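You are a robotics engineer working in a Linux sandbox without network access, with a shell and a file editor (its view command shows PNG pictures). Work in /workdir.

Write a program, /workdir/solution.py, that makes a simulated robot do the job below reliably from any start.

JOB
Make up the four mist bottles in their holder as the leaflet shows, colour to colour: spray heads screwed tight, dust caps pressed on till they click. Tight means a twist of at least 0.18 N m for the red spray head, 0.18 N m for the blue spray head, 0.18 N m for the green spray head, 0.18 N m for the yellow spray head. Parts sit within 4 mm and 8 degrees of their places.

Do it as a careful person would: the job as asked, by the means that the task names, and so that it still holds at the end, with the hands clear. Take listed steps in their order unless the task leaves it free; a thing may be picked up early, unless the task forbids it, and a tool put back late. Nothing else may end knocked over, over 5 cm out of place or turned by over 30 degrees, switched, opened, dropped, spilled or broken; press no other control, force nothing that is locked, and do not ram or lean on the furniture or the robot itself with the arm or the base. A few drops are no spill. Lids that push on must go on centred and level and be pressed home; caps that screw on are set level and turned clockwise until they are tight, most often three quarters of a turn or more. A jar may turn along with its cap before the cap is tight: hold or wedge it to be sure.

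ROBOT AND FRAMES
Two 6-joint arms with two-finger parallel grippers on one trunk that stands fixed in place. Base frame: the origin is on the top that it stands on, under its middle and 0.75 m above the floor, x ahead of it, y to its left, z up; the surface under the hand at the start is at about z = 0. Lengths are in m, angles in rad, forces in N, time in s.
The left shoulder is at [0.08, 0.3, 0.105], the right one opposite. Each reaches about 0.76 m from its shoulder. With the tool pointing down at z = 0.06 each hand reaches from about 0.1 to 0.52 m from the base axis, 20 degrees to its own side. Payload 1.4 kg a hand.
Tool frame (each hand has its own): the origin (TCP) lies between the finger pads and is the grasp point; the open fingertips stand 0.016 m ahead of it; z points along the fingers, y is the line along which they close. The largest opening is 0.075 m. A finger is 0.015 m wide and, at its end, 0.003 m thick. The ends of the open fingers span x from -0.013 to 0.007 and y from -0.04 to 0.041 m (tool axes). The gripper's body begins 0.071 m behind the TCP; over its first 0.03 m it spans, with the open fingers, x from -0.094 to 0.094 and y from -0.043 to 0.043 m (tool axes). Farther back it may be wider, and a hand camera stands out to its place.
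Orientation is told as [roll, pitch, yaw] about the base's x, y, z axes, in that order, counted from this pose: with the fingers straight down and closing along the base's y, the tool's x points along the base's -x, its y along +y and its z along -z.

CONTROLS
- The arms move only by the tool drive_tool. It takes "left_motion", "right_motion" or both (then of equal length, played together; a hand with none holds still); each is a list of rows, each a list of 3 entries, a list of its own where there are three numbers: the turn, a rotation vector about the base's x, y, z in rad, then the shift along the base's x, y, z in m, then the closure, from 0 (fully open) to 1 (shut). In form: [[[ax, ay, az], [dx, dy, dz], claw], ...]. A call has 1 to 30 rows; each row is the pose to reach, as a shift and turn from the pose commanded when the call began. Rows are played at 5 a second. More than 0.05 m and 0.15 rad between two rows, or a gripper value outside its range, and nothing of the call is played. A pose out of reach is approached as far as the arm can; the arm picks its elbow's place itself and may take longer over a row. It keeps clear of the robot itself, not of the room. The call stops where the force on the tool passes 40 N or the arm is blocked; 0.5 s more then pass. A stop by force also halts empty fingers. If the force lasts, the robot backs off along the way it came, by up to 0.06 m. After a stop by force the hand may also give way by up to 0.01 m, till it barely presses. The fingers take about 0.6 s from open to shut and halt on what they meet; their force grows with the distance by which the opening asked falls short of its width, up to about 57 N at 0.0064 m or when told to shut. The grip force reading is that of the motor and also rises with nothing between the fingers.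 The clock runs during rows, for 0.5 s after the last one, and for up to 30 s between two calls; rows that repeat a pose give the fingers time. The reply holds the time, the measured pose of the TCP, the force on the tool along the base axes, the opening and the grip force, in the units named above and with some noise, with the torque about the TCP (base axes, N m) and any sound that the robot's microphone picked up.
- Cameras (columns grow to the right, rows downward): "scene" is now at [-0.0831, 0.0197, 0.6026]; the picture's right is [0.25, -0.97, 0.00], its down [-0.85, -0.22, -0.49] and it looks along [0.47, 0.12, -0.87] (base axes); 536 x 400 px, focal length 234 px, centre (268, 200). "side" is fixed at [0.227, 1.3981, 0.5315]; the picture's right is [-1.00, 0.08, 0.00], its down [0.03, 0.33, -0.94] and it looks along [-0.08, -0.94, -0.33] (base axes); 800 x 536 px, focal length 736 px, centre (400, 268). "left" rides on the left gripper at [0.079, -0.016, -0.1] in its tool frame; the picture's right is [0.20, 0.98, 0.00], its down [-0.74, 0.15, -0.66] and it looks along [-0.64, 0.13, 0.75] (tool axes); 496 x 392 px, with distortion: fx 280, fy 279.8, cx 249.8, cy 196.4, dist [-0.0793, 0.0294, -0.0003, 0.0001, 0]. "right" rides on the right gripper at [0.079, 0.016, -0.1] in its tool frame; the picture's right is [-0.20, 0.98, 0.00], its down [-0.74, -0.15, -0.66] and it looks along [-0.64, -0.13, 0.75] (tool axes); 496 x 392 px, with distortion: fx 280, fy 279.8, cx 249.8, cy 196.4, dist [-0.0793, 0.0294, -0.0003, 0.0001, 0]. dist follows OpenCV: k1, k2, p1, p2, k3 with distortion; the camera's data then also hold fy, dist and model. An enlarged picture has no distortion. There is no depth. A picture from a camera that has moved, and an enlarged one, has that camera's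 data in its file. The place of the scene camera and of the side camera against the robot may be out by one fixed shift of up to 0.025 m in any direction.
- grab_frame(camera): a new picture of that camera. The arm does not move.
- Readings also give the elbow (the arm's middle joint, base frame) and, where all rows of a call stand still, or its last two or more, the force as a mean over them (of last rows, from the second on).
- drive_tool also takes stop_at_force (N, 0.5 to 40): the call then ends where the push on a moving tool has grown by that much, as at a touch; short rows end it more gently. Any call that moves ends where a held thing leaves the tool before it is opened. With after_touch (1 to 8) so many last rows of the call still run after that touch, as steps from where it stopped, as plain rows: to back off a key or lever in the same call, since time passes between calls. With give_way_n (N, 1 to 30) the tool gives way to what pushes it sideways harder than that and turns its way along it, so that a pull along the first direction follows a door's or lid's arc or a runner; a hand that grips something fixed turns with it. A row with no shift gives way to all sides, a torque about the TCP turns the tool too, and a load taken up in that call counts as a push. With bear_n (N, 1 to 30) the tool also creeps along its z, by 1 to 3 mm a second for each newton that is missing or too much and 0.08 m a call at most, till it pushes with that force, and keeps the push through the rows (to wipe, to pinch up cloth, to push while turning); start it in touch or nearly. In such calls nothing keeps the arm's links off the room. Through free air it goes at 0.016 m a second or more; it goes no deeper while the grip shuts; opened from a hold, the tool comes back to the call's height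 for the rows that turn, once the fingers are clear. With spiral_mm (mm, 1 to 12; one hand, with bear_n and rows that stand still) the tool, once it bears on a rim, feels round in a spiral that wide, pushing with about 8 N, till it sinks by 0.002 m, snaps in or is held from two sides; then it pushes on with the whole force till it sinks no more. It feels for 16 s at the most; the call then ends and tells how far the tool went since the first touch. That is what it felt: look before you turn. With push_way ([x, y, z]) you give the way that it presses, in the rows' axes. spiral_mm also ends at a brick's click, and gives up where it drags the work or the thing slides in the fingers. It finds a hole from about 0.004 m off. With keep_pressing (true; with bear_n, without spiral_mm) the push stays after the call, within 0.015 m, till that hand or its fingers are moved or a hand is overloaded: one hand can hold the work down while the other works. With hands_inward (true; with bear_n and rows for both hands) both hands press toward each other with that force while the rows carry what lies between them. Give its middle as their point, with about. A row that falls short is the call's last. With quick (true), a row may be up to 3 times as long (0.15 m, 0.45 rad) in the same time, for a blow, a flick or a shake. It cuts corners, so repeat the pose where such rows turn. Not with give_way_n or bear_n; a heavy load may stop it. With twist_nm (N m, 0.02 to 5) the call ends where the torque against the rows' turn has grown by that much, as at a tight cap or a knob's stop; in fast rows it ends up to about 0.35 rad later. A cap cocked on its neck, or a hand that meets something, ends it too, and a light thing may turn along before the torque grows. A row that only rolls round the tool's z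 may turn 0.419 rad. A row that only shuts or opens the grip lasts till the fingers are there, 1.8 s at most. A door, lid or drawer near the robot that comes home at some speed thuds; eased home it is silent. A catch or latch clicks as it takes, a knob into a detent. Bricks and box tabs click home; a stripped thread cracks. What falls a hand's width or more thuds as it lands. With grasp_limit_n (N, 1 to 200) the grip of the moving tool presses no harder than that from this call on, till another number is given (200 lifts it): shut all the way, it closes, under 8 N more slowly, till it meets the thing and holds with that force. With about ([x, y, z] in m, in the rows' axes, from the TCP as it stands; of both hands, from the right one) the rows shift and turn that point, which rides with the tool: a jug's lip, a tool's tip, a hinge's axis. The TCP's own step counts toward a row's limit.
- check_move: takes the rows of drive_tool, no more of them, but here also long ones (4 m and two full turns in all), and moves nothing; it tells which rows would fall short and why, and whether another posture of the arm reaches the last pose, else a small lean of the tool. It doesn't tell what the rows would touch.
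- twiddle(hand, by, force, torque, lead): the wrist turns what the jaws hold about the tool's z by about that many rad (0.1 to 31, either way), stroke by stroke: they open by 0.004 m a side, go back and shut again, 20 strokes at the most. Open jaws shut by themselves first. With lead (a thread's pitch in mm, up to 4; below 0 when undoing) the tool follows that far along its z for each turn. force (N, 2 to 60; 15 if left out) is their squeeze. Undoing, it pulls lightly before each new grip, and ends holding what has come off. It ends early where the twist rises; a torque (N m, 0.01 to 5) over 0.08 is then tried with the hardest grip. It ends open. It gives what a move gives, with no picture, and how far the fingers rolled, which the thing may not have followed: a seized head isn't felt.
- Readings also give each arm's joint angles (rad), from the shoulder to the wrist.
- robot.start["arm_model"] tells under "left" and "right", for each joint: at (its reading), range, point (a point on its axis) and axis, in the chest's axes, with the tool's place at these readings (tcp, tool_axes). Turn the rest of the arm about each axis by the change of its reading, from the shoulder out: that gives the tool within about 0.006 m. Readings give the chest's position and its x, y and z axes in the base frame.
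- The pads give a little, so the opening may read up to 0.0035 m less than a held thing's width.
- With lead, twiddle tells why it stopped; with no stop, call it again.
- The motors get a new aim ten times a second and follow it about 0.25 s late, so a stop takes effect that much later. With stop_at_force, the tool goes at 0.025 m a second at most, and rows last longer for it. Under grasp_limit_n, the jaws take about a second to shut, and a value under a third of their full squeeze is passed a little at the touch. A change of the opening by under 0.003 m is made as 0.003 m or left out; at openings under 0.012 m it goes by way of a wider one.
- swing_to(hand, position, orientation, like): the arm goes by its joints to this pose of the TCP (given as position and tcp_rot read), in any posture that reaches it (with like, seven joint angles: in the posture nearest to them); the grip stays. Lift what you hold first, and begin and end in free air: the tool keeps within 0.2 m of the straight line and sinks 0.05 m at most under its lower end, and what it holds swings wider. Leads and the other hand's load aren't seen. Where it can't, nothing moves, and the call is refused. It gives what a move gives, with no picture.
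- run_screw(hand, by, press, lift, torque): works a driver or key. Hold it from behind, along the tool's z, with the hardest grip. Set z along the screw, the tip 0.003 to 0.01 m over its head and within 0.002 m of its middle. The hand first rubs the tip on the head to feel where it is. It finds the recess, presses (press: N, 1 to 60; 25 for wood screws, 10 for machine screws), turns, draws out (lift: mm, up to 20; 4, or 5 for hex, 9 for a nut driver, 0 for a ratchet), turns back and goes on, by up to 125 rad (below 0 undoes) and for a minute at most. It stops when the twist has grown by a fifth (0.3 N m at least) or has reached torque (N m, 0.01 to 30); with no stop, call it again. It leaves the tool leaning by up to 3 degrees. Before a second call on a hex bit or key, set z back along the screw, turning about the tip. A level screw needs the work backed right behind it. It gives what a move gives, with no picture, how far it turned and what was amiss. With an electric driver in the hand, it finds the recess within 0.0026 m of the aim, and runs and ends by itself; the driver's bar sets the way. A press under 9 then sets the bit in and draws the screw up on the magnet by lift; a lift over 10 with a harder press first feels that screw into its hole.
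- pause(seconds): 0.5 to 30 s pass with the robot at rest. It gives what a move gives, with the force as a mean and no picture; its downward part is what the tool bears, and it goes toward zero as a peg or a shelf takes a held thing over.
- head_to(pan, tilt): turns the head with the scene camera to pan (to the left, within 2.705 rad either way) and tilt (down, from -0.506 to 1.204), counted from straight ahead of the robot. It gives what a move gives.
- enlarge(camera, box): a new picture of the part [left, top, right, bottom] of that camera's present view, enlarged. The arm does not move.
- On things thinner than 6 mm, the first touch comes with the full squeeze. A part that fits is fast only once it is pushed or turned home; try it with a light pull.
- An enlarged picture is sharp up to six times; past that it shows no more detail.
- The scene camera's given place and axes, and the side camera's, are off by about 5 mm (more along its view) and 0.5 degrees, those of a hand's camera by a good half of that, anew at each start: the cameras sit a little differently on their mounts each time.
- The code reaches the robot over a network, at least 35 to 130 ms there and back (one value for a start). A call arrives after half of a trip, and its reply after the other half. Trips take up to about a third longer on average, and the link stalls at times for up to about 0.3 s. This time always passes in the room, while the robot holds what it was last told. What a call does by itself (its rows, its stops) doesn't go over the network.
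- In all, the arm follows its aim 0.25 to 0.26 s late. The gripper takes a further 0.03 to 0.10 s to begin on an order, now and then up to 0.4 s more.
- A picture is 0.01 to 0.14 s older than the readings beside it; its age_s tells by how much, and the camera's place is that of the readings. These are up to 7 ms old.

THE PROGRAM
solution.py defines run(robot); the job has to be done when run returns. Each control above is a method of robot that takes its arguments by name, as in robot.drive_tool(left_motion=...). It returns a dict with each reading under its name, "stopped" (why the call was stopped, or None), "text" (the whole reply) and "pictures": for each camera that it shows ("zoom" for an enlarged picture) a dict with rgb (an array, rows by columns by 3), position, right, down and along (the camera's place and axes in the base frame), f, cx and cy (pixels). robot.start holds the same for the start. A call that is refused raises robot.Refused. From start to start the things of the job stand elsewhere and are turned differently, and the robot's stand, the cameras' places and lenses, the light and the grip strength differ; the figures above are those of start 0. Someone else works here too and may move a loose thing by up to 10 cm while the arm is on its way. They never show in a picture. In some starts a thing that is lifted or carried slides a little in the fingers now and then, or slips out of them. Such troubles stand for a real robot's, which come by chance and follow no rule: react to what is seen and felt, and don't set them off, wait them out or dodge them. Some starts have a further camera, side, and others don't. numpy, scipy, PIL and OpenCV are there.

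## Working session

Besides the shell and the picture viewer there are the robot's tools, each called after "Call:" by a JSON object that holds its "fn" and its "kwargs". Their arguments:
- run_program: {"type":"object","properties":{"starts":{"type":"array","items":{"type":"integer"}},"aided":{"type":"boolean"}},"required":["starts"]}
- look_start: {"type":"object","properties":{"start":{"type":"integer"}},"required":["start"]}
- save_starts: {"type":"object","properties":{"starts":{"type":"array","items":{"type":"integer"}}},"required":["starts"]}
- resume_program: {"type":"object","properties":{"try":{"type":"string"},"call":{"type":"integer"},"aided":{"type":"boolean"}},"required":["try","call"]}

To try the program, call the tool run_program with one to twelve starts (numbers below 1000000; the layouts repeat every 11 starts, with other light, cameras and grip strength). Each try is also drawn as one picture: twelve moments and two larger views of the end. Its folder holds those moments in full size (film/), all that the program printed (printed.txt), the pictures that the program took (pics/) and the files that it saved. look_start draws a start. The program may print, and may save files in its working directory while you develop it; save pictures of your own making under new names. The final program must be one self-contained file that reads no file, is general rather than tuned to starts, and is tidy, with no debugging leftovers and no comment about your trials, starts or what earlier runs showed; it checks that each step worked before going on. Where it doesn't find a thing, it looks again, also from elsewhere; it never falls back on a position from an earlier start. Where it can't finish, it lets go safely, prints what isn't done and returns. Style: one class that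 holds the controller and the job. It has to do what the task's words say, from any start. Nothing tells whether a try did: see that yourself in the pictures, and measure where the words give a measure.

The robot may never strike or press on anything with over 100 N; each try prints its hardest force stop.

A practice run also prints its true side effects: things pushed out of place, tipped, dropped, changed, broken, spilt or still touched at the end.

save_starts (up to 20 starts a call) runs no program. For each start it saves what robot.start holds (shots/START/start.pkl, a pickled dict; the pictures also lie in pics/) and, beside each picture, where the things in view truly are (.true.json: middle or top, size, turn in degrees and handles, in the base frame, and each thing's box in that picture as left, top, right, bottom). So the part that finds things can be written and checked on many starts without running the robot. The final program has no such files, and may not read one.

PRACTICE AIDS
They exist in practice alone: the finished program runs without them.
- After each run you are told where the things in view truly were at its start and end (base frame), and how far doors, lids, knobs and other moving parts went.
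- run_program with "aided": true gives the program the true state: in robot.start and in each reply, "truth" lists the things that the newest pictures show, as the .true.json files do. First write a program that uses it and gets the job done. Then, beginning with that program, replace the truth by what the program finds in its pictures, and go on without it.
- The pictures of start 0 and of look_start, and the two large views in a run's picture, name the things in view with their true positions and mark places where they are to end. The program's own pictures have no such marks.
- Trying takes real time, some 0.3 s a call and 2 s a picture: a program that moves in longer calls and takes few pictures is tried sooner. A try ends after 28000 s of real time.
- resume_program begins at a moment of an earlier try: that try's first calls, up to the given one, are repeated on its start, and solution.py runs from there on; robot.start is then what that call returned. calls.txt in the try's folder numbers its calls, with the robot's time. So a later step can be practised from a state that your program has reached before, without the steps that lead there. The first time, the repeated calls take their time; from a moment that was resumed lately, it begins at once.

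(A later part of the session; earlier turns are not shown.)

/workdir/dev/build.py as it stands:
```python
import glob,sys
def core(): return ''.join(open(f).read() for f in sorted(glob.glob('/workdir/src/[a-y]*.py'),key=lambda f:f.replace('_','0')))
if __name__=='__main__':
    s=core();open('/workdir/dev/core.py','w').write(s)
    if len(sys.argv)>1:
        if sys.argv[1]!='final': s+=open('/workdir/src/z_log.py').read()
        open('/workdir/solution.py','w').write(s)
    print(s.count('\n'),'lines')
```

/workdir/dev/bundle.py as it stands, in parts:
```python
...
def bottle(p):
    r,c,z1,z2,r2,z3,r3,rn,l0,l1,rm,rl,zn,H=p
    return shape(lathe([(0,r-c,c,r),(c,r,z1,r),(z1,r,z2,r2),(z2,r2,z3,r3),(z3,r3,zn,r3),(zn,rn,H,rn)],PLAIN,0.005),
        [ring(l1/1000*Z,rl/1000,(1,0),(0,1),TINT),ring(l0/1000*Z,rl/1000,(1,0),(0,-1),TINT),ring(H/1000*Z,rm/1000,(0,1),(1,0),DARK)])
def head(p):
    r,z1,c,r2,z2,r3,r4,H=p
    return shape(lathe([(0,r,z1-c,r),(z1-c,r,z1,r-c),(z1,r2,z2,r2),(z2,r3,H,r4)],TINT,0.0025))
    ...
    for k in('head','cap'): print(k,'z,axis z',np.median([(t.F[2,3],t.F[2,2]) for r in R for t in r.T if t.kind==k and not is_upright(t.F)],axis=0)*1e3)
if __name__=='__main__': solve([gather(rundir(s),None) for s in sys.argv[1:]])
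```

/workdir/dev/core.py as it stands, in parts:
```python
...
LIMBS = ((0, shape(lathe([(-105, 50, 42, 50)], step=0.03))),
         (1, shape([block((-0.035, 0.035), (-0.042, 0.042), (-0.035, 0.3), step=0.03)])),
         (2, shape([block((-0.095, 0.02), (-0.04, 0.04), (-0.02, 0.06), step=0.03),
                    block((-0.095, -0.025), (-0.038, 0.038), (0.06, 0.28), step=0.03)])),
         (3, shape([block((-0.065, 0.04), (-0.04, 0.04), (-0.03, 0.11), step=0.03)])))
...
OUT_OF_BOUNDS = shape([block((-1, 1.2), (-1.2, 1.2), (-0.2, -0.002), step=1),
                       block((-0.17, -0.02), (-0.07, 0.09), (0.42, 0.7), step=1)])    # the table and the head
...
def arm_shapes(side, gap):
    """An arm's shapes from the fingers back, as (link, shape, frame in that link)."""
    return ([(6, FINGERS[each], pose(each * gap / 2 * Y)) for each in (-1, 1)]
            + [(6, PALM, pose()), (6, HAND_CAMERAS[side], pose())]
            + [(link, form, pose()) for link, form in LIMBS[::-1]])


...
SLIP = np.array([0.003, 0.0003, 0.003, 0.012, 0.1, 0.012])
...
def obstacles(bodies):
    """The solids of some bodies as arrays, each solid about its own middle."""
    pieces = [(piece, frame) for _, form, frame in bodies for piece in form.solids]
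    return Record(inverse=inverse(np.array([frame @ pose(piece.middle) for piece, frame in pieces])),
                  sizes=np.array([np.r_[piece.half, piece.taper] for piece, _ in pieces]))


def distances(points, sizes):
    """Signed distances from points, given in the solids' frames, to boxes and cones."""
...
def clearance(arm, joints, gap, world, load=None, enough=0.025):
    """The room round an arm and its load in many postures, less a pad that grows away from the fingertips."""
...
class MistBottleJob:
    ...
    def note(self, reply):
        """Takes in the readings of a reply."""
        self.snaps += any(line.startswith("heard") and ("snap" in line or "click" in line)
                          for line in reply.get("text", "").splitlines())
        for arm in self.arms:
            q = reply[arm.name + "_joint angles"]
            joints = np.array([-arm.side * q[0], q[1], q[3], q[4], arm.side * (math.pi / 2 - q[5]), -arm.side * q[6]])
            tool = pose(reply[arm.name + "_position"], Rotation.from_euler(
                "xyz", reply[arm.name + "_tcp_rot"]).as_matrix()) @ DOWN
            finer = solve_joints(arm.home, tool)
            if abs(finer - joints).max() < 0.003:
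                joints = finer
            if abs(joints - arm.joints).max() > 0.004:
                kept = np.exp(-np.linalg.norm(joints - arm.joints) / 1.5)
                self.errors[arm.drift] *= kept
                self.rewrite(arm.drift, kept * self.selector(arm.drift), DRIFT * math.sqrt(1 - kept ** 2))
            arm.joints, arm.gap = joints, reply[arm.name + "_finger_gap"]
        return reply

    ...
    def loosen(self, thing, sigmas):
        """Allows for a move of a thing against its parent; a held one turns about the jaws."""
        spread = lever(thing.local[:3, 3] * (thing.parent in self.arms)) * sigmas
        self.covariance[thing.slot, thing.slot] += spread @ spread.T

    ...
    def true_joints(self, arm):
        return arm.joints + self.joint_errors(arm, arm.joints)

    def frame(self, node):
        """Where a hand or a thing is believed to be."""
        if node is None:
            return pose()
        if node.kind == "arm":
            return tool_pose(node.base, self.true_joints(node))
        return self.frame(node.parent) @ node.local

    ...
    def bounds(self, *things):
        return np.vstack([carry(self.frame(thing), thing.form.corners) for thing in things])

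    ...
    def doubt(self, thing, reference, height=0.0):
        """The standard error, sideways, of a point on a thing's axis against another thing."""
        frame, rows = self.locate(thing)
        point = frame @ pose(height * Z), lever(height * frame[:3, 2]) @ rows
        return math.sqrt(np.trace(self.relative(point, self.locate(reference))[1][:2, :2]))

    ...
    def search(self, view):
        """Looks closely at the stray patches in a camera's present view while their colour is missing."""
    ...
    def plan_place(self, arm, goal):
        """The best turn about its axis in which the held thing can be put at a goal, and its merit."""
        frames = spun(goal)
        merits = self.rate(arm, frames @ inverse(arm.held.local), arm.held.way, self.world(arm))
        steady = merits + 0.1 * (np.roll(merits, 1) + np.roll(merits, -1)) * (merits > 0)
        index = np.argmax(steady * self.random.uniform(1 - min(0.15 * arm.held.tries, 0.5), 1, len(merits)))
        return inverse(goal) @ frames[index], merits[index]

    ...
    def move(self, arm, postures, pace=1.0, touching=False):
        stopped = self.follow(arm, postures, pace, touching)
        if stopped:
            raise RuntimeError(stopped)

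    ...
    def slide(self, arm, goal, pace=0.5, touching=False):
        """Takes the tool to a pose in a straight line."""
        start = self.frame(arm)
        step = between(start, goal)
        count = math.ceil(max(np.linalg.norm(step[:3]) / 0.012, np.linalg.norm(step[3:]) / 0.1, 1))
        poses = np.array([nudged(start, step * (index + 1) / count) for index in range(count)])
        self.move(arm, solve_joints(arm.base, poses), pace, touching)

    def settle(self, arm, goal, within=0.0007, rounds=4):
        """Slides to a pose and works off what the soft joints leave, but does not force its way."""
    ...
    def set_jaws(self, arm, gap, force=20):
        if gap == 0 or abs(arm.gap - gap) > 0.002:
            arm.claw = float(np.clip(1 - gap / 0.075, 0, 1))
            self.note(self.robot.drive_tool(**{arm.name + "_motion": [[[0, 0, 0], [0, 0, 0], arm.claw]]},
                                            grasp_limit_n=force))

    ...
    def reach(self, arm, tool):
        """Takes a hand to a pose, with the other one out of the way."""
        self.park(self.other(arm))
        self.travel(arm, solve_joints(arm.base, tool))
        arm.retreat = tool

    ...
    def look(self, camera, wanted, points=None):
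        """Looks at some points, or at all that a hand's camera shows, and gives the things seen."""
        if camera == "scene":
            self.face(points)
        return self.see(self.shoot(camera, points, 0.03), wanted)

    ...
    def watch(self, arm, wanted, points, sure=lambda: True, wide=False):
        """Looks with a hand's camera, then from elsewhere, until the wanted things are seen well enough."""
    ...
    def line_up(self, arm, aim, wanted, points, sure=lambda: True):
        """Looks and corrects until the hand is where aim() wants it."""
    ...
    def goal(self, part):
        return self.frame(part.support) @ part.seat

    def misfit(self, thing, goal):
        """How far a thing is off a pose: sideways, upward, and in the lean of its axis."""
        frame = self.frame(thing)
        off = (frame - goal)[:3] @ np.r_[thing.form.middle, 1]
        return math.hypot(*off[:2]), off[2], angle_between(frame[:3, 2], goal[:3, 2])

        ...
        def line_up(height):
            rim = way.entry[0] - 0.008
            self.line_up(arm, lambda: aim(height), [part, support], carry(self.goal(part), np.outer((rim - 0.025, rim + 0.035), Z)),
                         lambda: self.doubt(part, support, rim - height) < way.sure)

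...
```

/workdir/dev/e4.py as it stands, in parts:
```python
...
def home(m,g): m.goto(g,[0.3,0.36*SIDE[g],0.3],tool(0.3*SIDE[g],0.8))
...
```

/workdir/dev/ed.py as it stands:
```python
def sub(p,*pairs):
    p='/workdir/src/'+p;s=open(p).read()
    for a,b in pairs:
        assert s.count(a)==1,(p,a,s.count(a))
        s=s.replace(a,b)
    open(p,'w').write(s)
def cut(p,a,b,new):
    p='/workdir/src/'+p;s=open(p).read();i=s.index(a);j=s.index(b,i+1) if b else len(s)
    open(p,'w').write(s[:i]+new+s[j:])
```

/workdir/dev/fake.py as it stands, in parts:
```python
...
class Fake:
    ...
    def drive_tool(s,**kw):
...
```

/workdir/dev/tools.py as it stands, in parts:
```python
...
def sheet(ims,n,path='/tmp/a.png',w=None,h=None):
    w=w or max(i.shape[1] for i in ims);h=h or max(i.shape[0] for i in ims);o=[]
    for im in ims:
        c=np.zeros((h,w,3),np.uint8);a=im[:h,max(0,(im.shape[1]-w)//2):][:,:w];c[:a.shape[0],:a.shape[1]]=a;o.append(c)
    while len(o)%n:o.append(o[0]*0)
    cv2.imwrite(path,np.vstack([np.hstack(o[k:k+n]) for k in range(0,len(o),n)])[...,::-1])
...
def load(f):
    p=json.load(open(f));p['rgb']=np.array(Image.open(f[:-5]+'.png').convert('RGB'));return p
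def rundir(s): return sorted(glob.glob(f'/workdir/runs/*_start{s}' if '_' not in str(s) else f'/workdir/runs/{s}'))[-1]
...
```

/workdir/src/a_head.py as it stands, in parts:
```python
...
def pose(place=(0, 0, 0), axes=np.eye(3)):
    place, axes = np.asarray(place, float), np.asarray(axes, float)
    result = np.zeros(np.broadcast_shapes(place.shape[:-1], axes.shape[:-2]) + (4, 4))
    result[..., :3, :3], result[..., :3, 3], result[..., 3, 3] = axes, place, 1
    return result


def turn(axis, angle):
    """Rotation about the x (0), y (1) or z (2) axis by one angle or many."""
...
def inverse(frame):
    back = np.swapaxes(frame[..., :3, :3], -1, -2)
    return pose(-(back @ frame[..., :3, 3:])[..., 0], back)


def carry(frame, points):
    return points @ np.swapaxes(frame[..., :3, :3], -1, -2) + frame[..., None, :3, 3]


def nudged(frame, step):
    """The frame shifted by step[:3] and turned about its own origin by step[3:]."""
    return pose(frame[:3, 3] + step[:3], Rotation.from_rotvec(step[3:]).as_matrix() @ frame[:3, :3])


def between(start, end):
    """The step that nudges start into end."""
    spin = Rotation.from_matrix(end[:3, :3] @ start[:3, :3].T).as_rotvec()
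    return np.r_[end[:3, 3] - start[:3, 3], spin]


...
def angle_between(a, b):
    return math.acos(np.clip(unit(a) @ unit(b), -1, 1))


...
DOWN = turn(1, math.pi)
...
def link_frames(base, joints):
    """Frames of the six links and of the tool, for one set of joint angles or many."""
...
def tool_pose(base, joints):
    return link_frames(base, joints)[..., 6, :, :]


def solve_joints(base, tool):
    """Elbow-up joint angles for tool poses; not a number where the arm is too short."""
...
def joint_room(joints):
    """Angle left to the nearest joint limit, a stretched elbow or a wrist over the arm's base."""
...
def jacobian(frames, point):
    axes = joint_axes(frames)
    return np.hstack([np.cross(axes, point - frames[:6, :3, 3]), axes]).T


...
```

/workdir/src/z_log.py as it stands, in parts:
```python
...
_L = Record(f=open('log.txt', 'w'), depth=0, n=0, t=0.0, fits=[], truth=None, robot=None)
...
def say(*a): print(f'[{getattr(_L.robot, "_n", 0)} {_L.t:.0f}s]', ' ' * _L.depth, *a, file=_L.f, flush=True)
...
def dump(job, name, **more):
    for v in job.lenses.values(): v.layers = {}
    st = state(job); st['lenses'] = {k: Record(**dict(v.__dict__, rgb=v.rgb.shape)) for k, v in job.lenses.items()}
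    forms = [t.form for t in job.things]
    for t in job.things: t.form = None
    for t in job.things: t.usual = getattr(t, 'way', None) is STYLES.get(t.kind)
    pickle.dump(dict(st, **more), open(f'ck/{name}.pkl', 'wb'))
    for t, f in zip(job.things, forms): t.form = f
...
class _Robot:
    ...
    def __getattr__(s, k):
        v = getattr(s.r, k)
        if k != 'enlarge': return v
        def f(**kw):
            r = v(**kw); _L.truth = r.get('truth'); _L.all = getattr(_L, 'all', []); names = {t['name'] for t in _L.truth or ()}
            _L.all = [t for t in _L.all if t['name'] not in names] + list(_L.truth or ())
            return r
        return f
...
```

View /tmp/a.png

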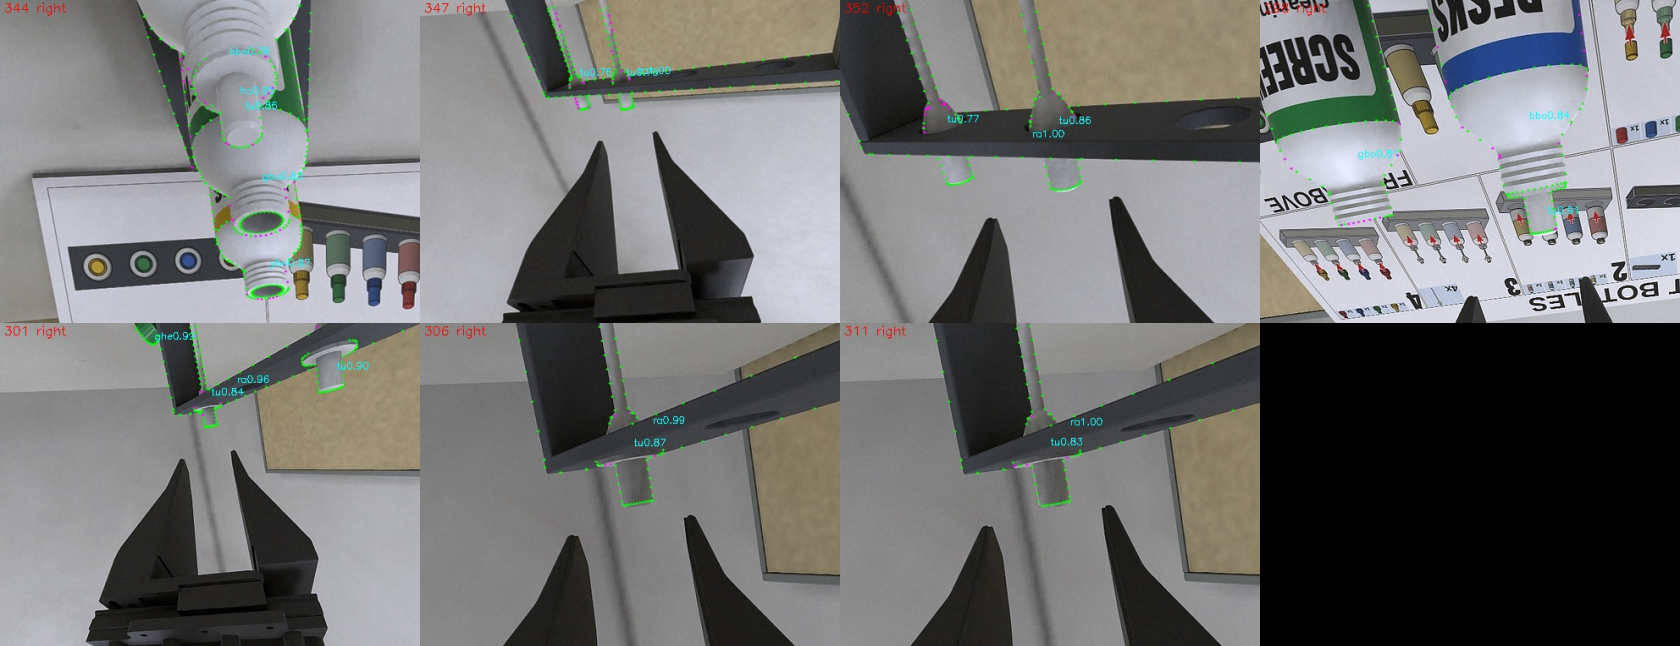

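```bash
cd /workdir/dev; export PYTHONPATH=$PYTHONPATH:/workdir/dev:/workdir; cat >> ../src/z_log.py <<'E'
def _dead(robot, kw, reply):
    pass
E
python - <<'E'
from ed import *
sub('z_log.py',("""def _dead(robot, kw, reply):
    pass
""",""),("""        if k != 'enlarge': return v
""","""        if k == 'drive_tool':
            def d(**kw):
                r = v(**kw); keep = lambda x: {a: b for a, b in x.items() if a.startswith(('left_', 'right_', 'stopped', 'time'))}
                with open('drive.pkl', 'ab') as f: pickle.dump((getattr(s.r, '_n', 0), kw, keep(getattr(_L, 'last', {})), keep(r)), f)
                return r
            return d
        if k != 'enlarge': return v
"""))
E
cat > x2.py <<'E'
import pickle
arm=job.arms[0];head=arm.held;bottle=head.support;tube=job.stacks[0][1];way=head.way
spin,merit=job.plan_place(arm,job.goal(head));seat=head.seat@spin
def aim(h,off=(0,0)): return pose((off[0],off[1],h))@job.frame(bottle)@seat@inverse(head.local)
def T(name,near=None):
    c=[t for t in _L.truth if t['name']==name]
    if near is not None: c.sort(key=lambda t:np.linalg.norm(np.array(t['centre'])-near))
    t=c[0];R=turn(2,math.radians(t['yaw']))@turn(0,math.radians(t['tilt']));return np.array(t['centre']),R[:3,2]
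def rel():
    h,hz=T(head.name);b,bz=T(bottle.name);t,tz=T('dip tube',b)
    ho=h-.0219*hz;top=b+.0675*bz;tt=t+.0658*tz
    return f'rim-neck {(ho-top)*1e3} ceil-stem {(ho+.016*hz-tt)*1e3} tilt {math.degrees(angle_between(hz,bz)):.1f} est {(job.frame(head)[:3,3]-(job.frame(bottle)@pose(.135*Z))[:3,3])*1e3}'
job.reach(arm,aim(.05));job.watch(arm,[head,bottle],job.bounds(head,bottle),wide=True)
pts=carry(job.goal(head),np.outer((-.005,.055),Z))
job.line_up(arm,lambda:aim(.028),[head,bottle],pts,lambda:job.doubt(head,bottle)<.001)
rng=np.random.default_rng(0)
for i in range(16):
    off=rng.normal(0,.0008,2)
    job.settle(arm,aim(.011,off));job.look('left',[head,bottle],pts);a=rel()
    job.slide(arm,aim(-.001,off),.3);job.look('left',[head,bottle],pts)
    say('EXP',a,'\n      EXP ->',rel())
job.settle(arm,aim(.06))
# dead band
q0=job.true_joints(arm)
for i in range(50):
    d=rng.normal(0,1,6)*rng.choice([.003,.006,.012])
    if i%5==4: d=q0-job.true_joints(arm)
    job.move(arm,[job.true_joints(arm)+d],.4)
# body margin
arm=job.arms[1];out=[];T0=tool_pose(arm.home,arm.joints)
while len(out)<260:
    az=rng.uniform(-2.3,2.3);z=rng.uniform(.01,.16);u=np.array([math.cos(az),math.sin(az),0])
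    R=turn(2,rng.uniform(-3.2,3.2))@turn(1,rng.uniform(-1.7,1.7)*rng.uniform())@DOWN
    line=pose(arm.home[:3,3]*(1,1,0)+z*Z+np.outer(np.arange(.24,.04,-.01),u))@R;q=solve_joints(arm.home,line);ok=joint_room(q)>.03
    n=len(ok) if ok.all() else ok.argmin()
    if n<2: continue
    w=obstacles([(None,OUT_OF_BOUNDS,pose((0,0,-1)))]);c=clearance(arm,q[:n],arm.gap,w)
    if c[0]<.02 or c[-1]>.005: continue
    path=np.vstack([tool_pose(arm.home,np.linspace(arm.joints,q[0],7)[1:]),line[1:n]])
    rows=[[s[3:].tolist(),s[:3].tolist(),arm.claw] for s in (between(T0,p) for p in path)]
    try: out.append((q[:n],line[:n],arm.gap,robot.check_move(right_motion=rows)['text']))
    except robot.Refused as e: out.append((None,None,None,str(e)))
pickle.dump(out,open('body.pkl','wb'))
E
echo '{"do":"/workdir/dev/x2.py","resume":"/workdir/runs/029_start67/ck/t531.pkl"}' > opts.json; python build.py dev
```

```text
2131 lines
```

Call:
{"fn": "resume_program", "kwargs": {"try": "029_start67", "call": 530, "aided": true}}

```text
start 67: the program ran to its end; ended at 728 s after 65 calls; force stops 0; side effects: mist head red is still touched; picture: runs/030_start67/film.png
truly, at the start (base frame, m): bottle holder middle [0.282, -0.167, 0.02], turned 10.0 degrees; red mist bottle middle [0.159, -0.062, 0.068], turned -15.0 degrees; dip tube middle [0.369, -0.389, 0.077], turned -87.0 degrees; blue mist bottle middle [0.251, 0.257, 0.068], turned 1.0 degrees; dip tube middle [0.372, -0.437, 0.077], turned -87.0 degrees; green mist bottle middle [0.378, 0.07, 0.068], turned 14.0 degrees; dip tube middle [0.375, -0.485, 0.077], turned -87.0 degrees; yellow mist bottle middle [0.247, 0.167, 0.068], turned 8.0 degrees; dip tube middle [0.378, -0.533, 0.077], turned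 -87.0 degrees; red spray head middle [0.281, -0.479, 0.013], turned 87.0 degrees; red dust cap middle [0.281, -0.546, 0.012], turned 173.0 degrees; blue spray head middle [0.077, -0.587, 0.013], turned -102.0 degrees; blue dust cap middle [0.272, -0.65, 0.012], turned -162.0 degrees; green spray head middle [0.236, -0.294, 0.013], turned -119.0 degrees; green dust cap middle [0.229, -0.383, 0.012], turned -112.0 degrees; yellow spray head middle [0.498, -0.497, 0.013], turned -48.0 degrees
truly, at the end (base frame, m): bottle holder middle [0.281, -0.166, 0.02], turned 9.0 degrees; red mist bottle middle [0.167, -0.185, 0.094], turned -9.0 degrees; dip tube middle [0.245, -0.172, 0.09], turned -61.0 degrees; blue mist bottle middle [0.243, -0.173, 0.073], turned -23.0 degrees; dip tube middle [0.167, -0.186, 0.111], turned -152.0 degrees; green mist bottle middle [0.32, -0.158, 0.073], turned -48.0 degrees; dip tube middle [0.321, -0.159, 0.09], turned 7.0 degrees; yellow mist bottle middle [0.395, -0.148, 0.073], turned -77.0 degrees; dip tube middle [0.394, -0.148, 0.09], turned -32.0 degrees; red spray head middle [0.168, -0.186, 0.178], turned -19.0 degrees; red dust cap middle [0.281, -0.546, 0.012], turned 173.0 degrees; blue spray head middle [0.077, -0.587, 0.013], turned -102.0 degrees; blue dust cap middle [0.272, -0.65, 0.012], turned -162.0 degrees; green spray head middle [0.236, -0.294, 0.013], turned -119.0 degrees; green dust cap middle [0.229, -0.383, 0.012], turned -112.0 degrees; yellow spray head middle [0.498, -0.497, 0.013], turned -48.0 degrees
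le
    raise RuntimeError(f"the {arm.name} hand is blocked")
RuntimeError: the left hand is blocked
```

```bash
cd /workdir/runs/030_start67; grep -h "EXP" log.txt | sed 's/  */ /g' | cut -c1-170; tail -60 log.txt | grep -v '\*' | sed 's/  */ /g' | cut -c1-160 | head -14
```

```text
[16 687s] EXP rim-neck [ 0.1 -1.6 4.6] ceil-stem [ 0. -0.9 5.3] tilt 1.0 est [-0.2 -0.8 5.2] 
 EXP -> rim-neck [ 1.3 0.5 -0.4] ceil-stem [ 1.6 -0.9 0.3] tilt 0.2 est [ 0.4 -1.4 0.7]
[23 693s] EXP rim-neck [ 1.1 -0.6 4.6] ceil-stem [1. 0.1 5.3] tilt 1.0 est [ 0.7 -0.1 5.5] 
 EXP -> rim-neck [ 1.1 -0.6 -0.4] ceil-stem [1. 0.1 0.3] tilt 1.0 est [ 1.1 -1.6 0.7]
[30 698s] EXP rim-neck [0.3 0.7 3.6] ceil-stem [0.1 0.2 4.3] tilt 2.0 est [0.2 0.6 4.7] 
 EXP -> rim-neck [ 1.1 -1.6 0.6] ceil-stem [ 1. -1.9 1.3] tilt 1.0 est [ 0.5 -0.9 0.9]
[37 704s] EXP rim-neck [0.3 0.7 4.6] ceil-stem [0.1 1.2 5.3] tilt 2.0 est [0.3 1.1 5.3] 
 EXP -> rim-neck [-0.9 -0.6 -0.4] ceil-stem [-1. 0.1 0.3] tilt 1.0 est [-0.1 -0.8 0.9]
[44 710s] EXP rim-neck [ 0.1 -2.6 7.6] ceil-stem [ 0. -1.9 8.3] tilt 1.0 est [ 0.1 -1.7 8.2] 
 EXP -> rim-neck [ 0.1 -0.6 -0.4] ceil-stem [0. 0.1 0.3] tilt 1.0 est [ 0.1 -1.1 0.5]
[50 714s] EXP rim-neck [-1.7 -0.3 4.6] ceil-stem [-0.9 0.2 5.3] tilt 2.0 est [-1.7 -0.2 5.6] 
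 EXP -> rim-neck [ 0.1 -0.6 -2.4] ceil-stem [ 1. 0.1 -1.7] tilt 1.0 est [-0.3 -0.7 -1.2]
[57 720s] EXP rim-neck [ 0.3 2.5 -5.4] ceil-stem [ 1.6 0.1 -5.7] tilt 0.2 est [ 0.3 0.2 -4.4] 
 EXP -> rim-neck [ 0.3 2.5 -5.4] ceil-stem [ 0.6 0.1 -5.7] tilt 0.2 est [ 0.1 0. -4.4]
[64 726s] EXP rim-neck [ 0.3 2.5 -5.4] ceil-stem [ 0.6 0.1 -4.7] tilt 0.2 est [-0. 0.2 -4.5] 
 EXP -> rim-neck [ 1. 0. -5.4] ceil-stem [ 1. 1. -5.7] tilt 0.0 est [-0. -0.3 -4.5]
[41 708s] left [ 0.3 1.1 -3.9] [ 0.6 0. -0. ] F [-0.1, -0.9, 0.1]
[42 708s] see#42 left f482 0.2s rhe:0.84/0 rbo:0.85/3 bbo:0.68/1 tu:0.75/0 | rhe E[-0.5 -0.9 1.6] 1d rbo E[-1.1 -1.3 0.9] 1d 
[44 710s] see#44 left f518 0.1s rhe:0.84/0 rbo:0.82/2 bbo:0.91/1 tu:0.81/1 | rhe E[-0.5 -1. 1.9] 1d rbo E[-1.1 -0.3 0.9] 1d 
[44 710s] EXP rim-neck [ 0.1 -2.6 7.6] ceil-stem [ 0. -1.9 8.3] tilt 1.0 est [ 0.1 -1.7 8.2] 
 EXP -> rim-neck [ 0.1 -0.6 -0.4] ceil-stem [0. 0.1 0.3] tilt 1.0 est [ 0.1 -1.1 0.5]
[44 710s] settle left [ 165.9 -179.2 152.5]
[47 713s] left [ 0. 0.1 -0.7] [-0.1 -0.2 0.2] F [0.5, 0.6, 0.0]
[48 713s] see#48 left f497 0.2s rhe:0.84/0 rbo:0.88/3 bbo:0.87/1 tu:0.76/1 | rhe E[-0.1 -1.5 2.1] 2d rbo E[-1.1 -1.3 0.9] 1d 
[50 714s] see#50 left f524 0.2s rhe:0.83/0 rbo:0.87/2 bbo:0.78/1 tu:0.83/0 | rhe E[-0.8 -1.7 2.2] 1d rbo E[-1.1 -1.3 0.9] 1d 
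[50 714s] EXP rim-neck [-1.7 -0.3 4.6] ceil-stem [-0.9 0.2 5.3] tilt 2.0 est [-1.7 -0.2 5.6] 
 EXP -> rim-neck [ 0.1 -0.6 -2.4] ceil-stem [ 1. 0.1 -1.7] tilt 1.0 est [-0.3 -0.7 -1.2]
[50 714s] settle left [ 164.6 -179.4 152.5]
[54 718s] left [-0.5 -0.6 -0.9] [ 0.1 0. -0.1] F [0.3, -0.9, 0.0]
[55 718s] see#55 left f497 0.3s rhe:0.77/2 rbo:0.39/5 bbo:0.71/1 tu:0.79/1 rbo+:0.88/11 | rhe E[-0.4 -1.7 1.9] 1d rbo E[-1.3 0.2 0.7] 1d 
```

```bash
cd /workdir/dev; export PYTHONPATH=$PYTHONPATH:/workdir/dev:/workdir; python - <<'E'
s=open('x2.py').read()
a=s.index('for i in range(16):');b=s.index('job.settle(arm,aim(.06))')
head=s[:a];rest=s[b:]
open('x2h.py','w').write(head)
test='''
for i in range(6):
    off=np.array([.0013,0])
    job.settle(arm,aim(.011,off));job.look('left',[head,bottle],pts);a=rel()
    job.slide(arm,aim(.003,off),.3);job.look('left',[head,bottle],pts)
    say('EXP',a,'\\n      EXP ->',rel())
    if job.misfit(head,job.goal(head))[1]>.0045: break
r=job.note(robot.drive_tool(left_motion=[[[0,0,0],[0,0,0],arm.claw]]*4,bear_n=5,spiral_mm=3,push_way=[0,0,-1]));say('EXP',r['text'][:400])
job.loosen(head,SLIP);job.look('left',[head,bottle],pts);say('EXP spiral',rel())
job.set_jaws(arm,.05);job.look('left',[],pts);say('EXP open',rel())
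'''
i=rest.index('# body margin')
open('x2.py','w').write(head+rest[:i]+'job.settle(arm,aim(.028))\n'+test+rest[i:])
E
python build.py dev
```

```text
2131 lines
```

Call:
{"fn": "resume_program", "kwargs": {"try": "029_start67", "call": 530, "aided": true}}

```text
start 67: the program ran to its end; ended at 783 s after 338 calls; force stops 0; side effects: none; picture: runs/031_start67/film.png
truly, at the start (base frame, m): bottle holder middle [0.282, -0.167, 0.02], turned 10.0 degrees; red mist bottle middle [0.159, -0.062, 0.068], turned -15.0 degrees; dip tube middle [0.369, -0.389, 0.077], turned -87.0 degrees; blue mist bottle middle [0.251, 0.257, 0.068], turned 1.0 degrees; dip tube middle [0.372, -0.437, 0.077], turned -87.0 degrees; green mist bottle middle [0.378, 0.07, 0.068], turned 14.0 degrees; dip tube middle [0.375, -0.485, 0.077], turned -87.0 degrees; yellow mist bottle middle [0.247, 0.167, 0.068], turned 8.0 degrees; dip tube middle [0.378, -0.533, 0.077], turned -87.0 degrees; red spray head middle [0.281, -0.479, 0.013], turned 87.0 degrees; red dust cap middle [0.281, -0.546, 0.012], turned 173.0 degrees; blue spray head middle [0.077, -0.587, 0.013], turned -102.0 degrees; blue dust cap middle [0.272, -0.65, 0.012], turned -162.0 degrees; green spray head middle [0.236, -0.294, 0.013], turned -119.0 degrees; green dust cap middle [0.229, -0.383, 0.012], turned -112.0 degrees; yellow spray head middle [0.498, -0.497, 0.013], turned -48.0 degrees
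truly, at the end (base frame, m): bottle holder middle [0.282, -0.167, 0.02], turned 10.0 degrees; red mist bottle middle [0.169, -0.186, 0.073], turned -10.0 degrees; dip tube middle [0.245, -0.174, 0.09], turned -60.0 degrees; blue mist bottle middle [0.244, -0.174, 0.073], turned -22.0 degrees; dip tube middle [0.17, -0.187, 0.09], turned -153.0 degrees; green mist bottle middle [0.32, -0.159, 0.073], turned -48.0 degrees; dip tube middle [0.322, -0.16, 0.09], turned 7.0 degrees; yellow mist bottle middle [0.395, -0.148, 0.073], turned -77.0 degrees; dip tube middle [0.394, -0.148, 0.09], turned -31.0 degrees; red spray head middle [0.169, -0.186, 0.156], turned -20.0 degrees; red dust cap middle [0.281, -0.546, 0.012], turned 173.0 degrees; blue spray head middle [0.077, -0.587, 0.013], turned -102.0 degrees; blue dust cap middle [0.272, -0.65, 0.012], turned -162.0 degrees; green spray head middle [0.236, -0.294, 0.013], turned -119.0 degrees; green dust cap middle [0.229, -0.383, 0.012], turned -112.0 degrees; yellow spray head middle [0.498, -0.497, 0.013], turned -48.0 degrees
```

```bash
cd /workdir/runs/031_start67; grep -h -A1 "EXP" log.txt | grep -v settle | sed 's/  */ /g' | cut -c1-420; tail -1 log.txt
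```

```text
[75 747s] EXP rim-neck [ 0.1 -1.6 5.6] ceil-stem [ 0. -0.9 6.3] tilt 1.0 est [-0.1 -0.7 6.1] 
 EXP -> rim-neck [ 1.1 -2.6 -0.4] ceil-stem [ 1. -1.9 0.3] tilt 1.0 est [ 1.4 -1.9 0.5]
[75 747s] misfit red spray head [ 168.4 -187. 135.4]
--
[76 767s] EXP time_s: 767.3
left_position: [0.1651, -0.1833, 0.1515]
--
[77 767s] EXP spiral rim-neck [ 2.1 -1.6 -0.4] ceil-stem [ 1. -0.9 0.3] tilt 1.0 est [ 1.4 -4.7 -2. ]
[77 767s] set_jaws left 0.05
--
[79 768s] EXP open rim-neck [ 0. 0. -5.4] ceil-stem [-1. 1. -5.7] tilt 0.0 est [ 0.7 -2.8 -28. ]
[339 768s] * leaflet [497.6 -76.4 1.3] sense 0.0 on None
[339 768s]  real 192.73064589500427 cpu 5.203842898
```

```bash
cd /workdir/dev; export PYTHONPATH=$PYTHONPATH:/workdir/dev:/workdir; cat > db.py <<'E'
from tools import *
import sys
def loadall(p):
    out=[];f=open(p,'rb')
    while True:
        try: out.append(pickle.load(f))
        except EOFError: return out
def series(d,name):
    side=1 if name=='left' else -1;home=pose((.06,.3*side,.105));out=[]
    tool=lambda r:pose(r[name+'_position'],Rotation.from_euler('xyz',r[name+'_tcp_rot']).as_matrix())@DOWN
    def q(r):
        a=r[name+'_joint angles'];j=np.array([-side*a[0],a[1],a[3],a[4],side*(math.pi/2-a[5]),-side*a[6]]);f=solve_joints(home,tool(r));return f if abs(f-j).max()<.003 else j
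    cmd=None
    for n,kw,a,b in loadall(d+'/drive.pkl'):
        if name+'_motion' not in kw or name+'_position' not in a: continue
        row=kw[name+'_motion'][-1];step=np.r_[row[1],row[0]]
        if cmd is None: cmd=tool(a)
        c0=solve_joints(home,cmd);cmd=nudged(cmd,step)
        out.append((n,c0,solve_joints(home,cmd),q(a),q(b),b['stopped'],home))
        if b['stopped']: cmd=tool(b)
    return out
if __name__=='__main__':
    import matplotlib;matplotlib.use('Agg');import matplotlib.pyplot as P
    S=[s for s in series(rundir(sys.argv[1]),sys.argv[2]) if int(sys.argv[3])<=s[0]<=int(sys.argv[4])]
    f,ax=P.subplots(2,3,figsize=(15,8))
    for j,a in enumerate(ax.ravel()):
        c=np.array([s[2][j] for s in S]);m=np.array([s[4][j] for s in S]);dm=np.array([s[4][j]-s[3][j] for s in S])
        a.plot(dm*1e3,(c-m)*1e3,'o');a.grid();a.set_title(f'joint {j}: x moved, y cmd-meas (mrad)');a.set_xlim(-25,25)
    P.tight_layout();P.savefig('/tmp/a.png',dpi=80)
E
python db.py 031_start67 left 18 66 || python -c "import matplotlib"; python - <<'E'
from tools import *
import re
B=pickle.load(open('/workdir/runs/031_start67/body.pkl','rb'));print(len(B),sum(b[0] is None for b in B))
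import collections
print(collections.Counter(re.sub(r'[\d.]+','N',b[3])[:140] for b in B).most_common(6))
print([b[3] for b in B if 'body' in b[3]][0][:900])
E
```

```text
260 0
[('every row is in reach', 37), ("right hand would fall short: row N, N, N, N, N, N (row N: the arm would meet the robot's body; short by N m and N rad; no clear posture reac", 23), ("right hand would fall short: row N, N, N, N, N, N, N (row N: the arm would meet the robot's body; short by N m and N rad; no clear posture r", 21), ('right hand would fall short: row N, N, N, N, N, N, N, N, N, N, N, N, N, N, N, N, N, N, N, N, N, N (row N: the arm would meet the other arm; ', 18), ("right hand would fall short: row N, N, N, N, N (row N: the arm would meet the robot's body; short by N m and N rad; no clear posture reaches", 16), ("right hand would fall short: row N, N, N, N, N, N, N, N (row N: the arm would meet the robot's body; short by N m and N rad; no clear postur", 13)]
right hand would fall short: row 14, 15, 16, 17, 18, 19, 20, 21, 22, 23 (row 14: the arm would meet the robot's body; short by 0.01 m and 0.0 rad; no clear posture reaches the last pose from here)Traceback (most recent call last):
  File "/workdir/dev/db.py", line 23, in <module>
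    import matplotlib;matplotlib.use('Agg');import matplotlib.pyplot as P
    ^^^^^^^^^^^^^^^^^
ModuleNotFoundError: No module named 'matplotlib'
Traceback (most recent call last):
  File "<string>", line 1, in <module>
    import matplotlib
ModuleNotFoundError: No module named 'matplotlib'
```

```bash
cd /workdir/dev; export PYTHONPATH=$PYTHONPATH:/workdir/dev:/workdir; cat >> tools.py <<'E'
def plots(sets,n=3,w=440,h=300,path='/tmp/a.png'):
    ims=[]
    for title,x,y in sets:
        im=np.full((h,w,3),255,np.uint8);x=np.array(x,float);y=np.array(y,float);lo=np.array([x.min(),y.min()]);hi=np.array([x.max(),y.max()])
        f=lambda a,b:(int(40+(a-lo[0])/(hi[0]-lo[0]+1e-9)*(w-50)),int(h-20-(b-lo[1])/(hi[1]-lo[1]+1e-9)*(h-45)))
        cv2.line(im,f(0,lo[1]),f(0,hi[1]),(200,200,200));cv2.line(im,f(lo[0],0),f(hi[0],0),(200,200,200))
        for a,b in zip(x,y): cv2.circle(im,f(a,b),2,(0,0,200),-1)
        cv2.putText(im,f'{title} x[{lo[0]:.1f},{hi[0]:.1f}] y[{lo[1]:.1f},{hi[1]:.1f}]',(4,14),0,.45,(0,0,0));ims.append(im)
    sheet(ims,n,path)
E
python - <<'E'
from db import *
S=[s for s in series(rundir('031_start67'),'left') if 18<=s[0]<=66];print(len(S))
plots([(f'j{j}',np.clip([(s[4][j]-s[3][j])*1e3 for s in S],-20,20),[(s[2][j]-s[4][j])*1e3 for s in S]) for j in range(6)])
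import re
B=pickle.load(open('/workdir/runs/031_start67/body.pkl','rb'));R=[]
names=['f','f','palm','cam','l3','l2']
arm=NS(base=pose((.06,-.3,.105)),side=-1)
for q,line,gap,text in B:
    m=re.search(r"\(row (\d+): the arm would meet the robot's body; short by ([\d.]+) m",text)
    if not m or int(m[1])<=6: continue
    k=int(m[1])-6;T=line[k].copy();T[:3,3]+=(line[k-1]-line[k])[:3,3]*float(m[2])/.01
    qq=solve_joints(arm.base,T);F=link_frames(arm.base,qq);D={}
    for n,(link,form,off) in zip(names,arm_shapes(-1,gap)):
        P=np.vstack([carry(F[link]@off,p.skin) for p in form.solids])
        for mm,f,fr in [('l1',LIMBS[1][1],F[1]),('l0',LIMBS[0][1],F[0])]:
            if link<6 and mm=='l1': continue
            w=obstacles([(None,f,fr)]);d=distances(carry(w.inverse,P),w.sizes[:,None]).min();D[n+mm]=min(D.get(n+mm,1),d)
    c=clearance(arm,qq[None],gap,obstacles([(None,OUT_OF_BOUNDS,pose((0,0,-1)))]),enough=.05)[0]
    R.append((c,D,qq,T,gap))
pickle.dump(R,open('/tmp/body.pkl','wb'))
print(len(R),np.percentile([r[0] for r in R],[0,10,25,50,75,90,100])*1e3)
for c,D,qq,T,g in sorted(R,key=lambda r:-r[0])[:14]: print(f'{c*1e3:.0f}',{k:round(v*1e3) for k,v in D.items() if v<.06},qq.round(1),(T[:3,3]-arm.base[:3,3]*(1,1,0))*1e3)
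E
```

```text
49
134 [-61.755 -30.599 -22.007 -15.326 -10.94   -5.442  31.476]
31 {'fl0': 51, 'caml1': 17, 'caml0': 50} [-1.4  0.4  2.2  1.3  0.2 -0.2] [ -16.283 -125.952   22.561]
17 {'fl1': 42, 'fl0': 56, 'palml1': 47, 'palml0': 60, 'caml1': 42, 'caml0': 57} [-1.4 -0.3  2.5  0.9 -0.   0.6] [  44.193 -137.051   14.886]
15 {'fl1': 55, 'fl0': 56, 'caml1': 30, 'caml0': 54} [-1.1  0.2  2.4  1.1  0.3 -0.6] [ -10.201 -142.636   12.061]
12 {'fl1': 21, 'fl0': 36, 'palml1': 37, 'palml0': 48} [-1.8 -0.4  2.5  1.1 -0.1  1.1] [  25.009 -141.812   50.494]
7 {'fl1': 20, 'fl0': 43, 'palml1': 32, 'palml0': 55} [-0.9 -0.3  2.6  0.9  0.2 -1.3] [  30.467 -150.956   15.799]
4 {'fl1': 33, 'fl0': 35, 'palml1': 47, 'palml0': 43, 'caml1': 41, 'caml0': 49} [-1.5 -0.4  2.4  1.2  0.  -0.9] [ -29.624 -133.759   72.928]
3 {'fl1': 21, 'fl0': 30, 'palml1': 39, 'palml0': 41} [-1.2 -0.5  2.4  1.3  0.5  1.7] [  -1.421 -139.993   67.947]
3 {'fl1': 37, 'fl0': 51, 'palml1': 44, 'palml0': 55, 'caml1': 30, 'caml0': 41} [-1.2 -0.2  2.5  1.  -0.1  0.5] [  74.484 -104.097   18.452]
2 {'fl1': 10, 'fl0': 31, 'palml1': 26, 'palml0': 43} [-1.4 -0.4  2.5  1.1 -0.   1.2] [  68.026 -121.216   38.721]
-0 {'fl1': 18, 'fl0': 38, 'palml1': 20, 'palml0': 41, 'l3l0': 47} [-1.  -0.6  2.7  0.9  0.8  1.4] [   8.751 -165.769   32.472]
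-1 {'fl0': 55, 'caml1': 7, 'caml0': 25} [-1.5  0.1  2.3  1.1  0.2 -0.4] [ -38.154 -126.366   10.735]
-3 {'fl1': 7, 'fl0': 13, 'palml1': 25, 'palml0': 25} [-1.3 -0.6  2.5  1.3  0.  -1.8] [ -10.943 -138.569   70.873]
-4 {'fl1': 11, 'fl0': 18, 'palml1': 27, 'palml0': 27, 'caml1': 33, 'caml0': 52} [-1.9 -0.6  2.5  1.2 -0.5 -1.3] [  -4.902 -135.912   69.996]
-5 {'fl1': 1, 'fl0': 17, 'palml1': 18, 'palml0': 29, 'l3l0': 57} [-1.8 -0.5  2.5  1.2  0.1 -1.1] [-79.182 -96.723  53.913]
```

View /tmp/a.png

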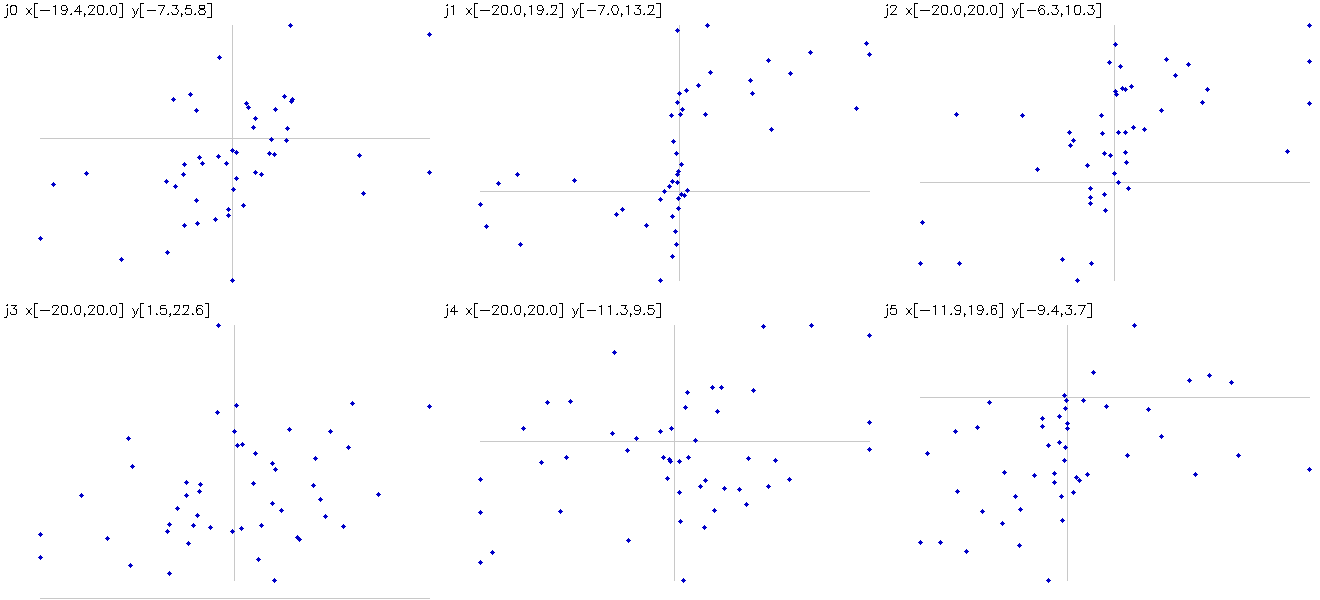

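```bash
cd /workdir/dev; export PYTHONPATH=$PYTHONPATH:/workdir/dev:/workdir; python - <<'E'
from db import *
R=pickle.load(open('/tmp/body.pkl','rb'));base=pose((.06,-.3,.105))
PP=[]
for c,D,qq,T,g in R:
    F=link_frames(base,qq);PP.append(np.vstack([carry(F[l]@o,p.skin) for l,f,o in arm_shapes(-1,g)[:4] for p in f.solids])-(.06,-.3,0))
C=np.array([r[0] for r in R])
for a,b,h in itertools.product((.036,.05),(.1,),(.006,.02,.04,.05,.06,.07)):
    d=np.array([distances(P-(0,0,h/2),np.array([a,b,h/2,np.nan])).min() for P in PP]);k=np.argsort(-C)[:14]
    print(a,b,h,(d[k]*1e3).round().astype(int),'all min',np.percentile(d*1e3,[0,5,25]).round())
S=[s for s in series(rundir('031_start67'),'left') if 18<=s[0]<=66]
for j in range(6):
    print(j,' '.join(f'{(s[2][j]-s[1][j])*1e3:.0f}>{(s[4][j]-s[3][j])*1e3:.0f}' for s in S[:30]))
E
```

```text
0.036 0.1 0.006 [ 7 19 12 33 18 52 48 10 23 45  4 51 49 40] all min [ 4. 16. 42.]
0.036 0.1 0.02 [ 1 18 12 21 13 38 34  9 14 36  4 37 36 30] all min [-6. 10. 33.]
0.036 0.1 0.04 [ 1 16 12 13  7 19 18  4  6 21  4 19 18 16] all min [-10.   4.  20.]
0.036 0.1 0.05 [ 1 14  9 12  3 11 13  4  4 13  4 13 13 10] all min [-10.   2.  13.]
0.036 0.1 0.06 [ 1 12  2 10  2  8 11  1  4  8  4  8  9  2] all min [-10.   0.   9.]
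0.036 0.1 0.07 [ 1  6  0  7 -3  7  7 -1 -1 -2  4  4  7 -2] all min [-11.  -4.   4.]
0.05 0.1 0.006 [ 7 19 12 33 18 52 48 -2 17 45  4 51 49 34] all min [-2. 11. 36.]
0.05 0.1 0.02 [ 1 18 12 21  9 38 34 -4  3 36  4 37 36 21] all min [-10.   3.  26.]
0.05 0.1 0.04 [ 1 16 12 13  2 19 18 -4 -1 21  4 19 18  7] all min [-20.  -1.  14.]
0.05 0.1 0.05 [ 1 14  9 12 -1 11 13 -4 -2 13  4 13 13  0] all min [-20.  -4.  10.]
0.05 0.1 0.06 [ 1 12  2 10 -3  8 11 -4 -3  8  4  8  9 -5] all min [-20.  -7.   4.]
0.05 0.1 0.07 [ 1  6  0  7 -5  7  7 -4 -4 -2  4  4  7 -9] all min [-20. -10.   1.]
0 6>4 -1>-4 -1>2 -1>1 2>-1 4>2 18>21 -0>-4 -20>-11 -3>-5 12>5 1>-1 8>6 -14>-3 -16>-18 10>6 1>1 2>4 -4>-6 -6>-3 7>4 1>2 -1>0 -2>-1 -1>0 5>2 -18>-15 7>5 6>6 10>13
1 -5>-0 -8>-2 8>-0 1>0 1>-0 -4>-0 25>18 8>9 -27>-19 19>3 -7>0 24>19 8>9 -40>-29 -16>-18 -16>-16 -1>-0 3>-1 26>19 2>-0 -14>-1 1>1 0>1 7>-0 5>3 7>7 12>11 -3>0 -15>-6 -8>-11
2 -7>-1 -4>-9 -4>0 3>-1 1>2 4>1 20>23 -15>-4 -16>-20 16>5 22>22 2>5 15>18 -45>-37 6>-0 -8>-2 2>-3 3>1 -5>-3 2>1 8>-1 -1>1 -2>0 -5>-4 -0>1 0>-0 -23>-16 -5>-5 20>8 -3>1
3 -4>-4 -3>2 2>-0 6>4 -2>-4 4>1 15>12 5>-2 -5>8 8>9 -16>-11 -7>-7 -9>-16 11>8 12>15 8>0 8>12 2>4 -28>-21 8>2 2>6 -6>-7 -2>-5 -4>4 0>-4 5>7 -3>-11 6>6 -5>3 -3>-3
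4 1>4 -2>-11 5>12 -3>-5 -0>0 2>-0 5>10 5>-6 -1>8 -26>-19 -8>-12 -4>-13 20>14 21>31 -2>-1 -27>-25 -9>-11 3>5 22>9 -0>5 2>4 -0>2 0>1 1>-1 -5>0 2>-1 -2>-4 -6>1 5>3 4>3
5 -14>-10 2>-1 1>1 11>10 2>-1 1>-0 -14>-11 8>8 5>3 0>-0 11>14 -13>-8 -3>-2 -2>-5 -13>-12 4>-2 17>20 0>-0 -2>-1 6>5 2>-0 -2>-1 -4>-0 -5>-4 5>-0 4>1 -13>-7 17>10 -5>1 -4>-7
```

```bash
cd /workdir/dev; export PYTHONPATH=$PYTHONPATH:/workdir/dev:/workdir; cat > db2.py <<'E'
from db import *
import sys
S=[series(rundir(r),n) for r in sys.argv[1:] for n in ('left','right')]
def run(b,useerr=False):
    E=[]
    for s_ in S:
      w=np.zeros(6)
      for s in s_:
        dc=s[2]-s[1];dm=s[4]-s[3]
        if np.isnan(dc).any(): continue
        pred=dc-(np.clip(w+dc,-b,b)-w)
        if abs(dc).max()<.06 and abs(dc).max()>0 and not s[5]:
            F=link_frames(s[6],s[3]);E.append(np.r_[dm-pred,jacobian(F,F[6,:3,3])[:3]@(dm-pred)])
        w=np.clip(w+dc-(dm if useerr and abs(dc).max()<.06 else 0),-b,b)
    return np.array(E)
for u in (False,True):
  for b in (0,.001,.002,.003,.004,.005,.006):
    E=run(np.full(6,b),u);print(u,b,len(E),(np.median(abs(E),0)*1.48e3).round(1))
E
python db2.py 031_start67 030_start67
```

```text
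False 0 101 [2.4 3.9 4.5 7.5 3.5 2.2 0.8 0.7 2.9]
False 0.001 101 [1.9 2.5 3.6 6.5 3.2 2.1 0.7 0.6 2.2]
False 0.002 101 [2.2 2.1 2.7 5.9 3.1 2.  0.6 0.5 1.8]
False 0.003 101 [2.2 1.6 2.1 5.6 3.2 1.9 0.6 0.4 1.5]
False 0.004 101 [2.2 1.6 2.  5.8 2.9 2.  1.  0.5 1.3]
False 0.005 101 [2.5 1.2 1.9 5.8 2.7 2.1 1.1 0.5 1.2]
False 0.006 101 [2.5 1.4 2.  5.6 3.1 2.1 1.1 0.6 1.5]
True 0 101 [2.4 3.9 4.5 7.5 3.5 2.2 0.8 0.7 2.9]
True 0.001 101 [2.1 3.5 3.8 6.6 3.2 1.8 0.7 0.7 2.4]
True 0.002 101 [2.2 2.5 3.1 6.2 3.2 1.8 0.7 0.7 2.1]
True 0.003 101 [2.2 1.8 2.6 6.2 3.4 1.5 0.8 0.6 1.9]
True 0.004 101 [2.5 1.6 2.  5.9 3.3 1.5 1.  0.5 1.9]
True 0.005 101 [2.5 1.4 2.  5.6 3.3 1.9 1.1 0.5 1.7]
True 0.006 101 [2.5 1.6 1.8 5.7 3.1 2.  1.2 0.6 1.8]
```

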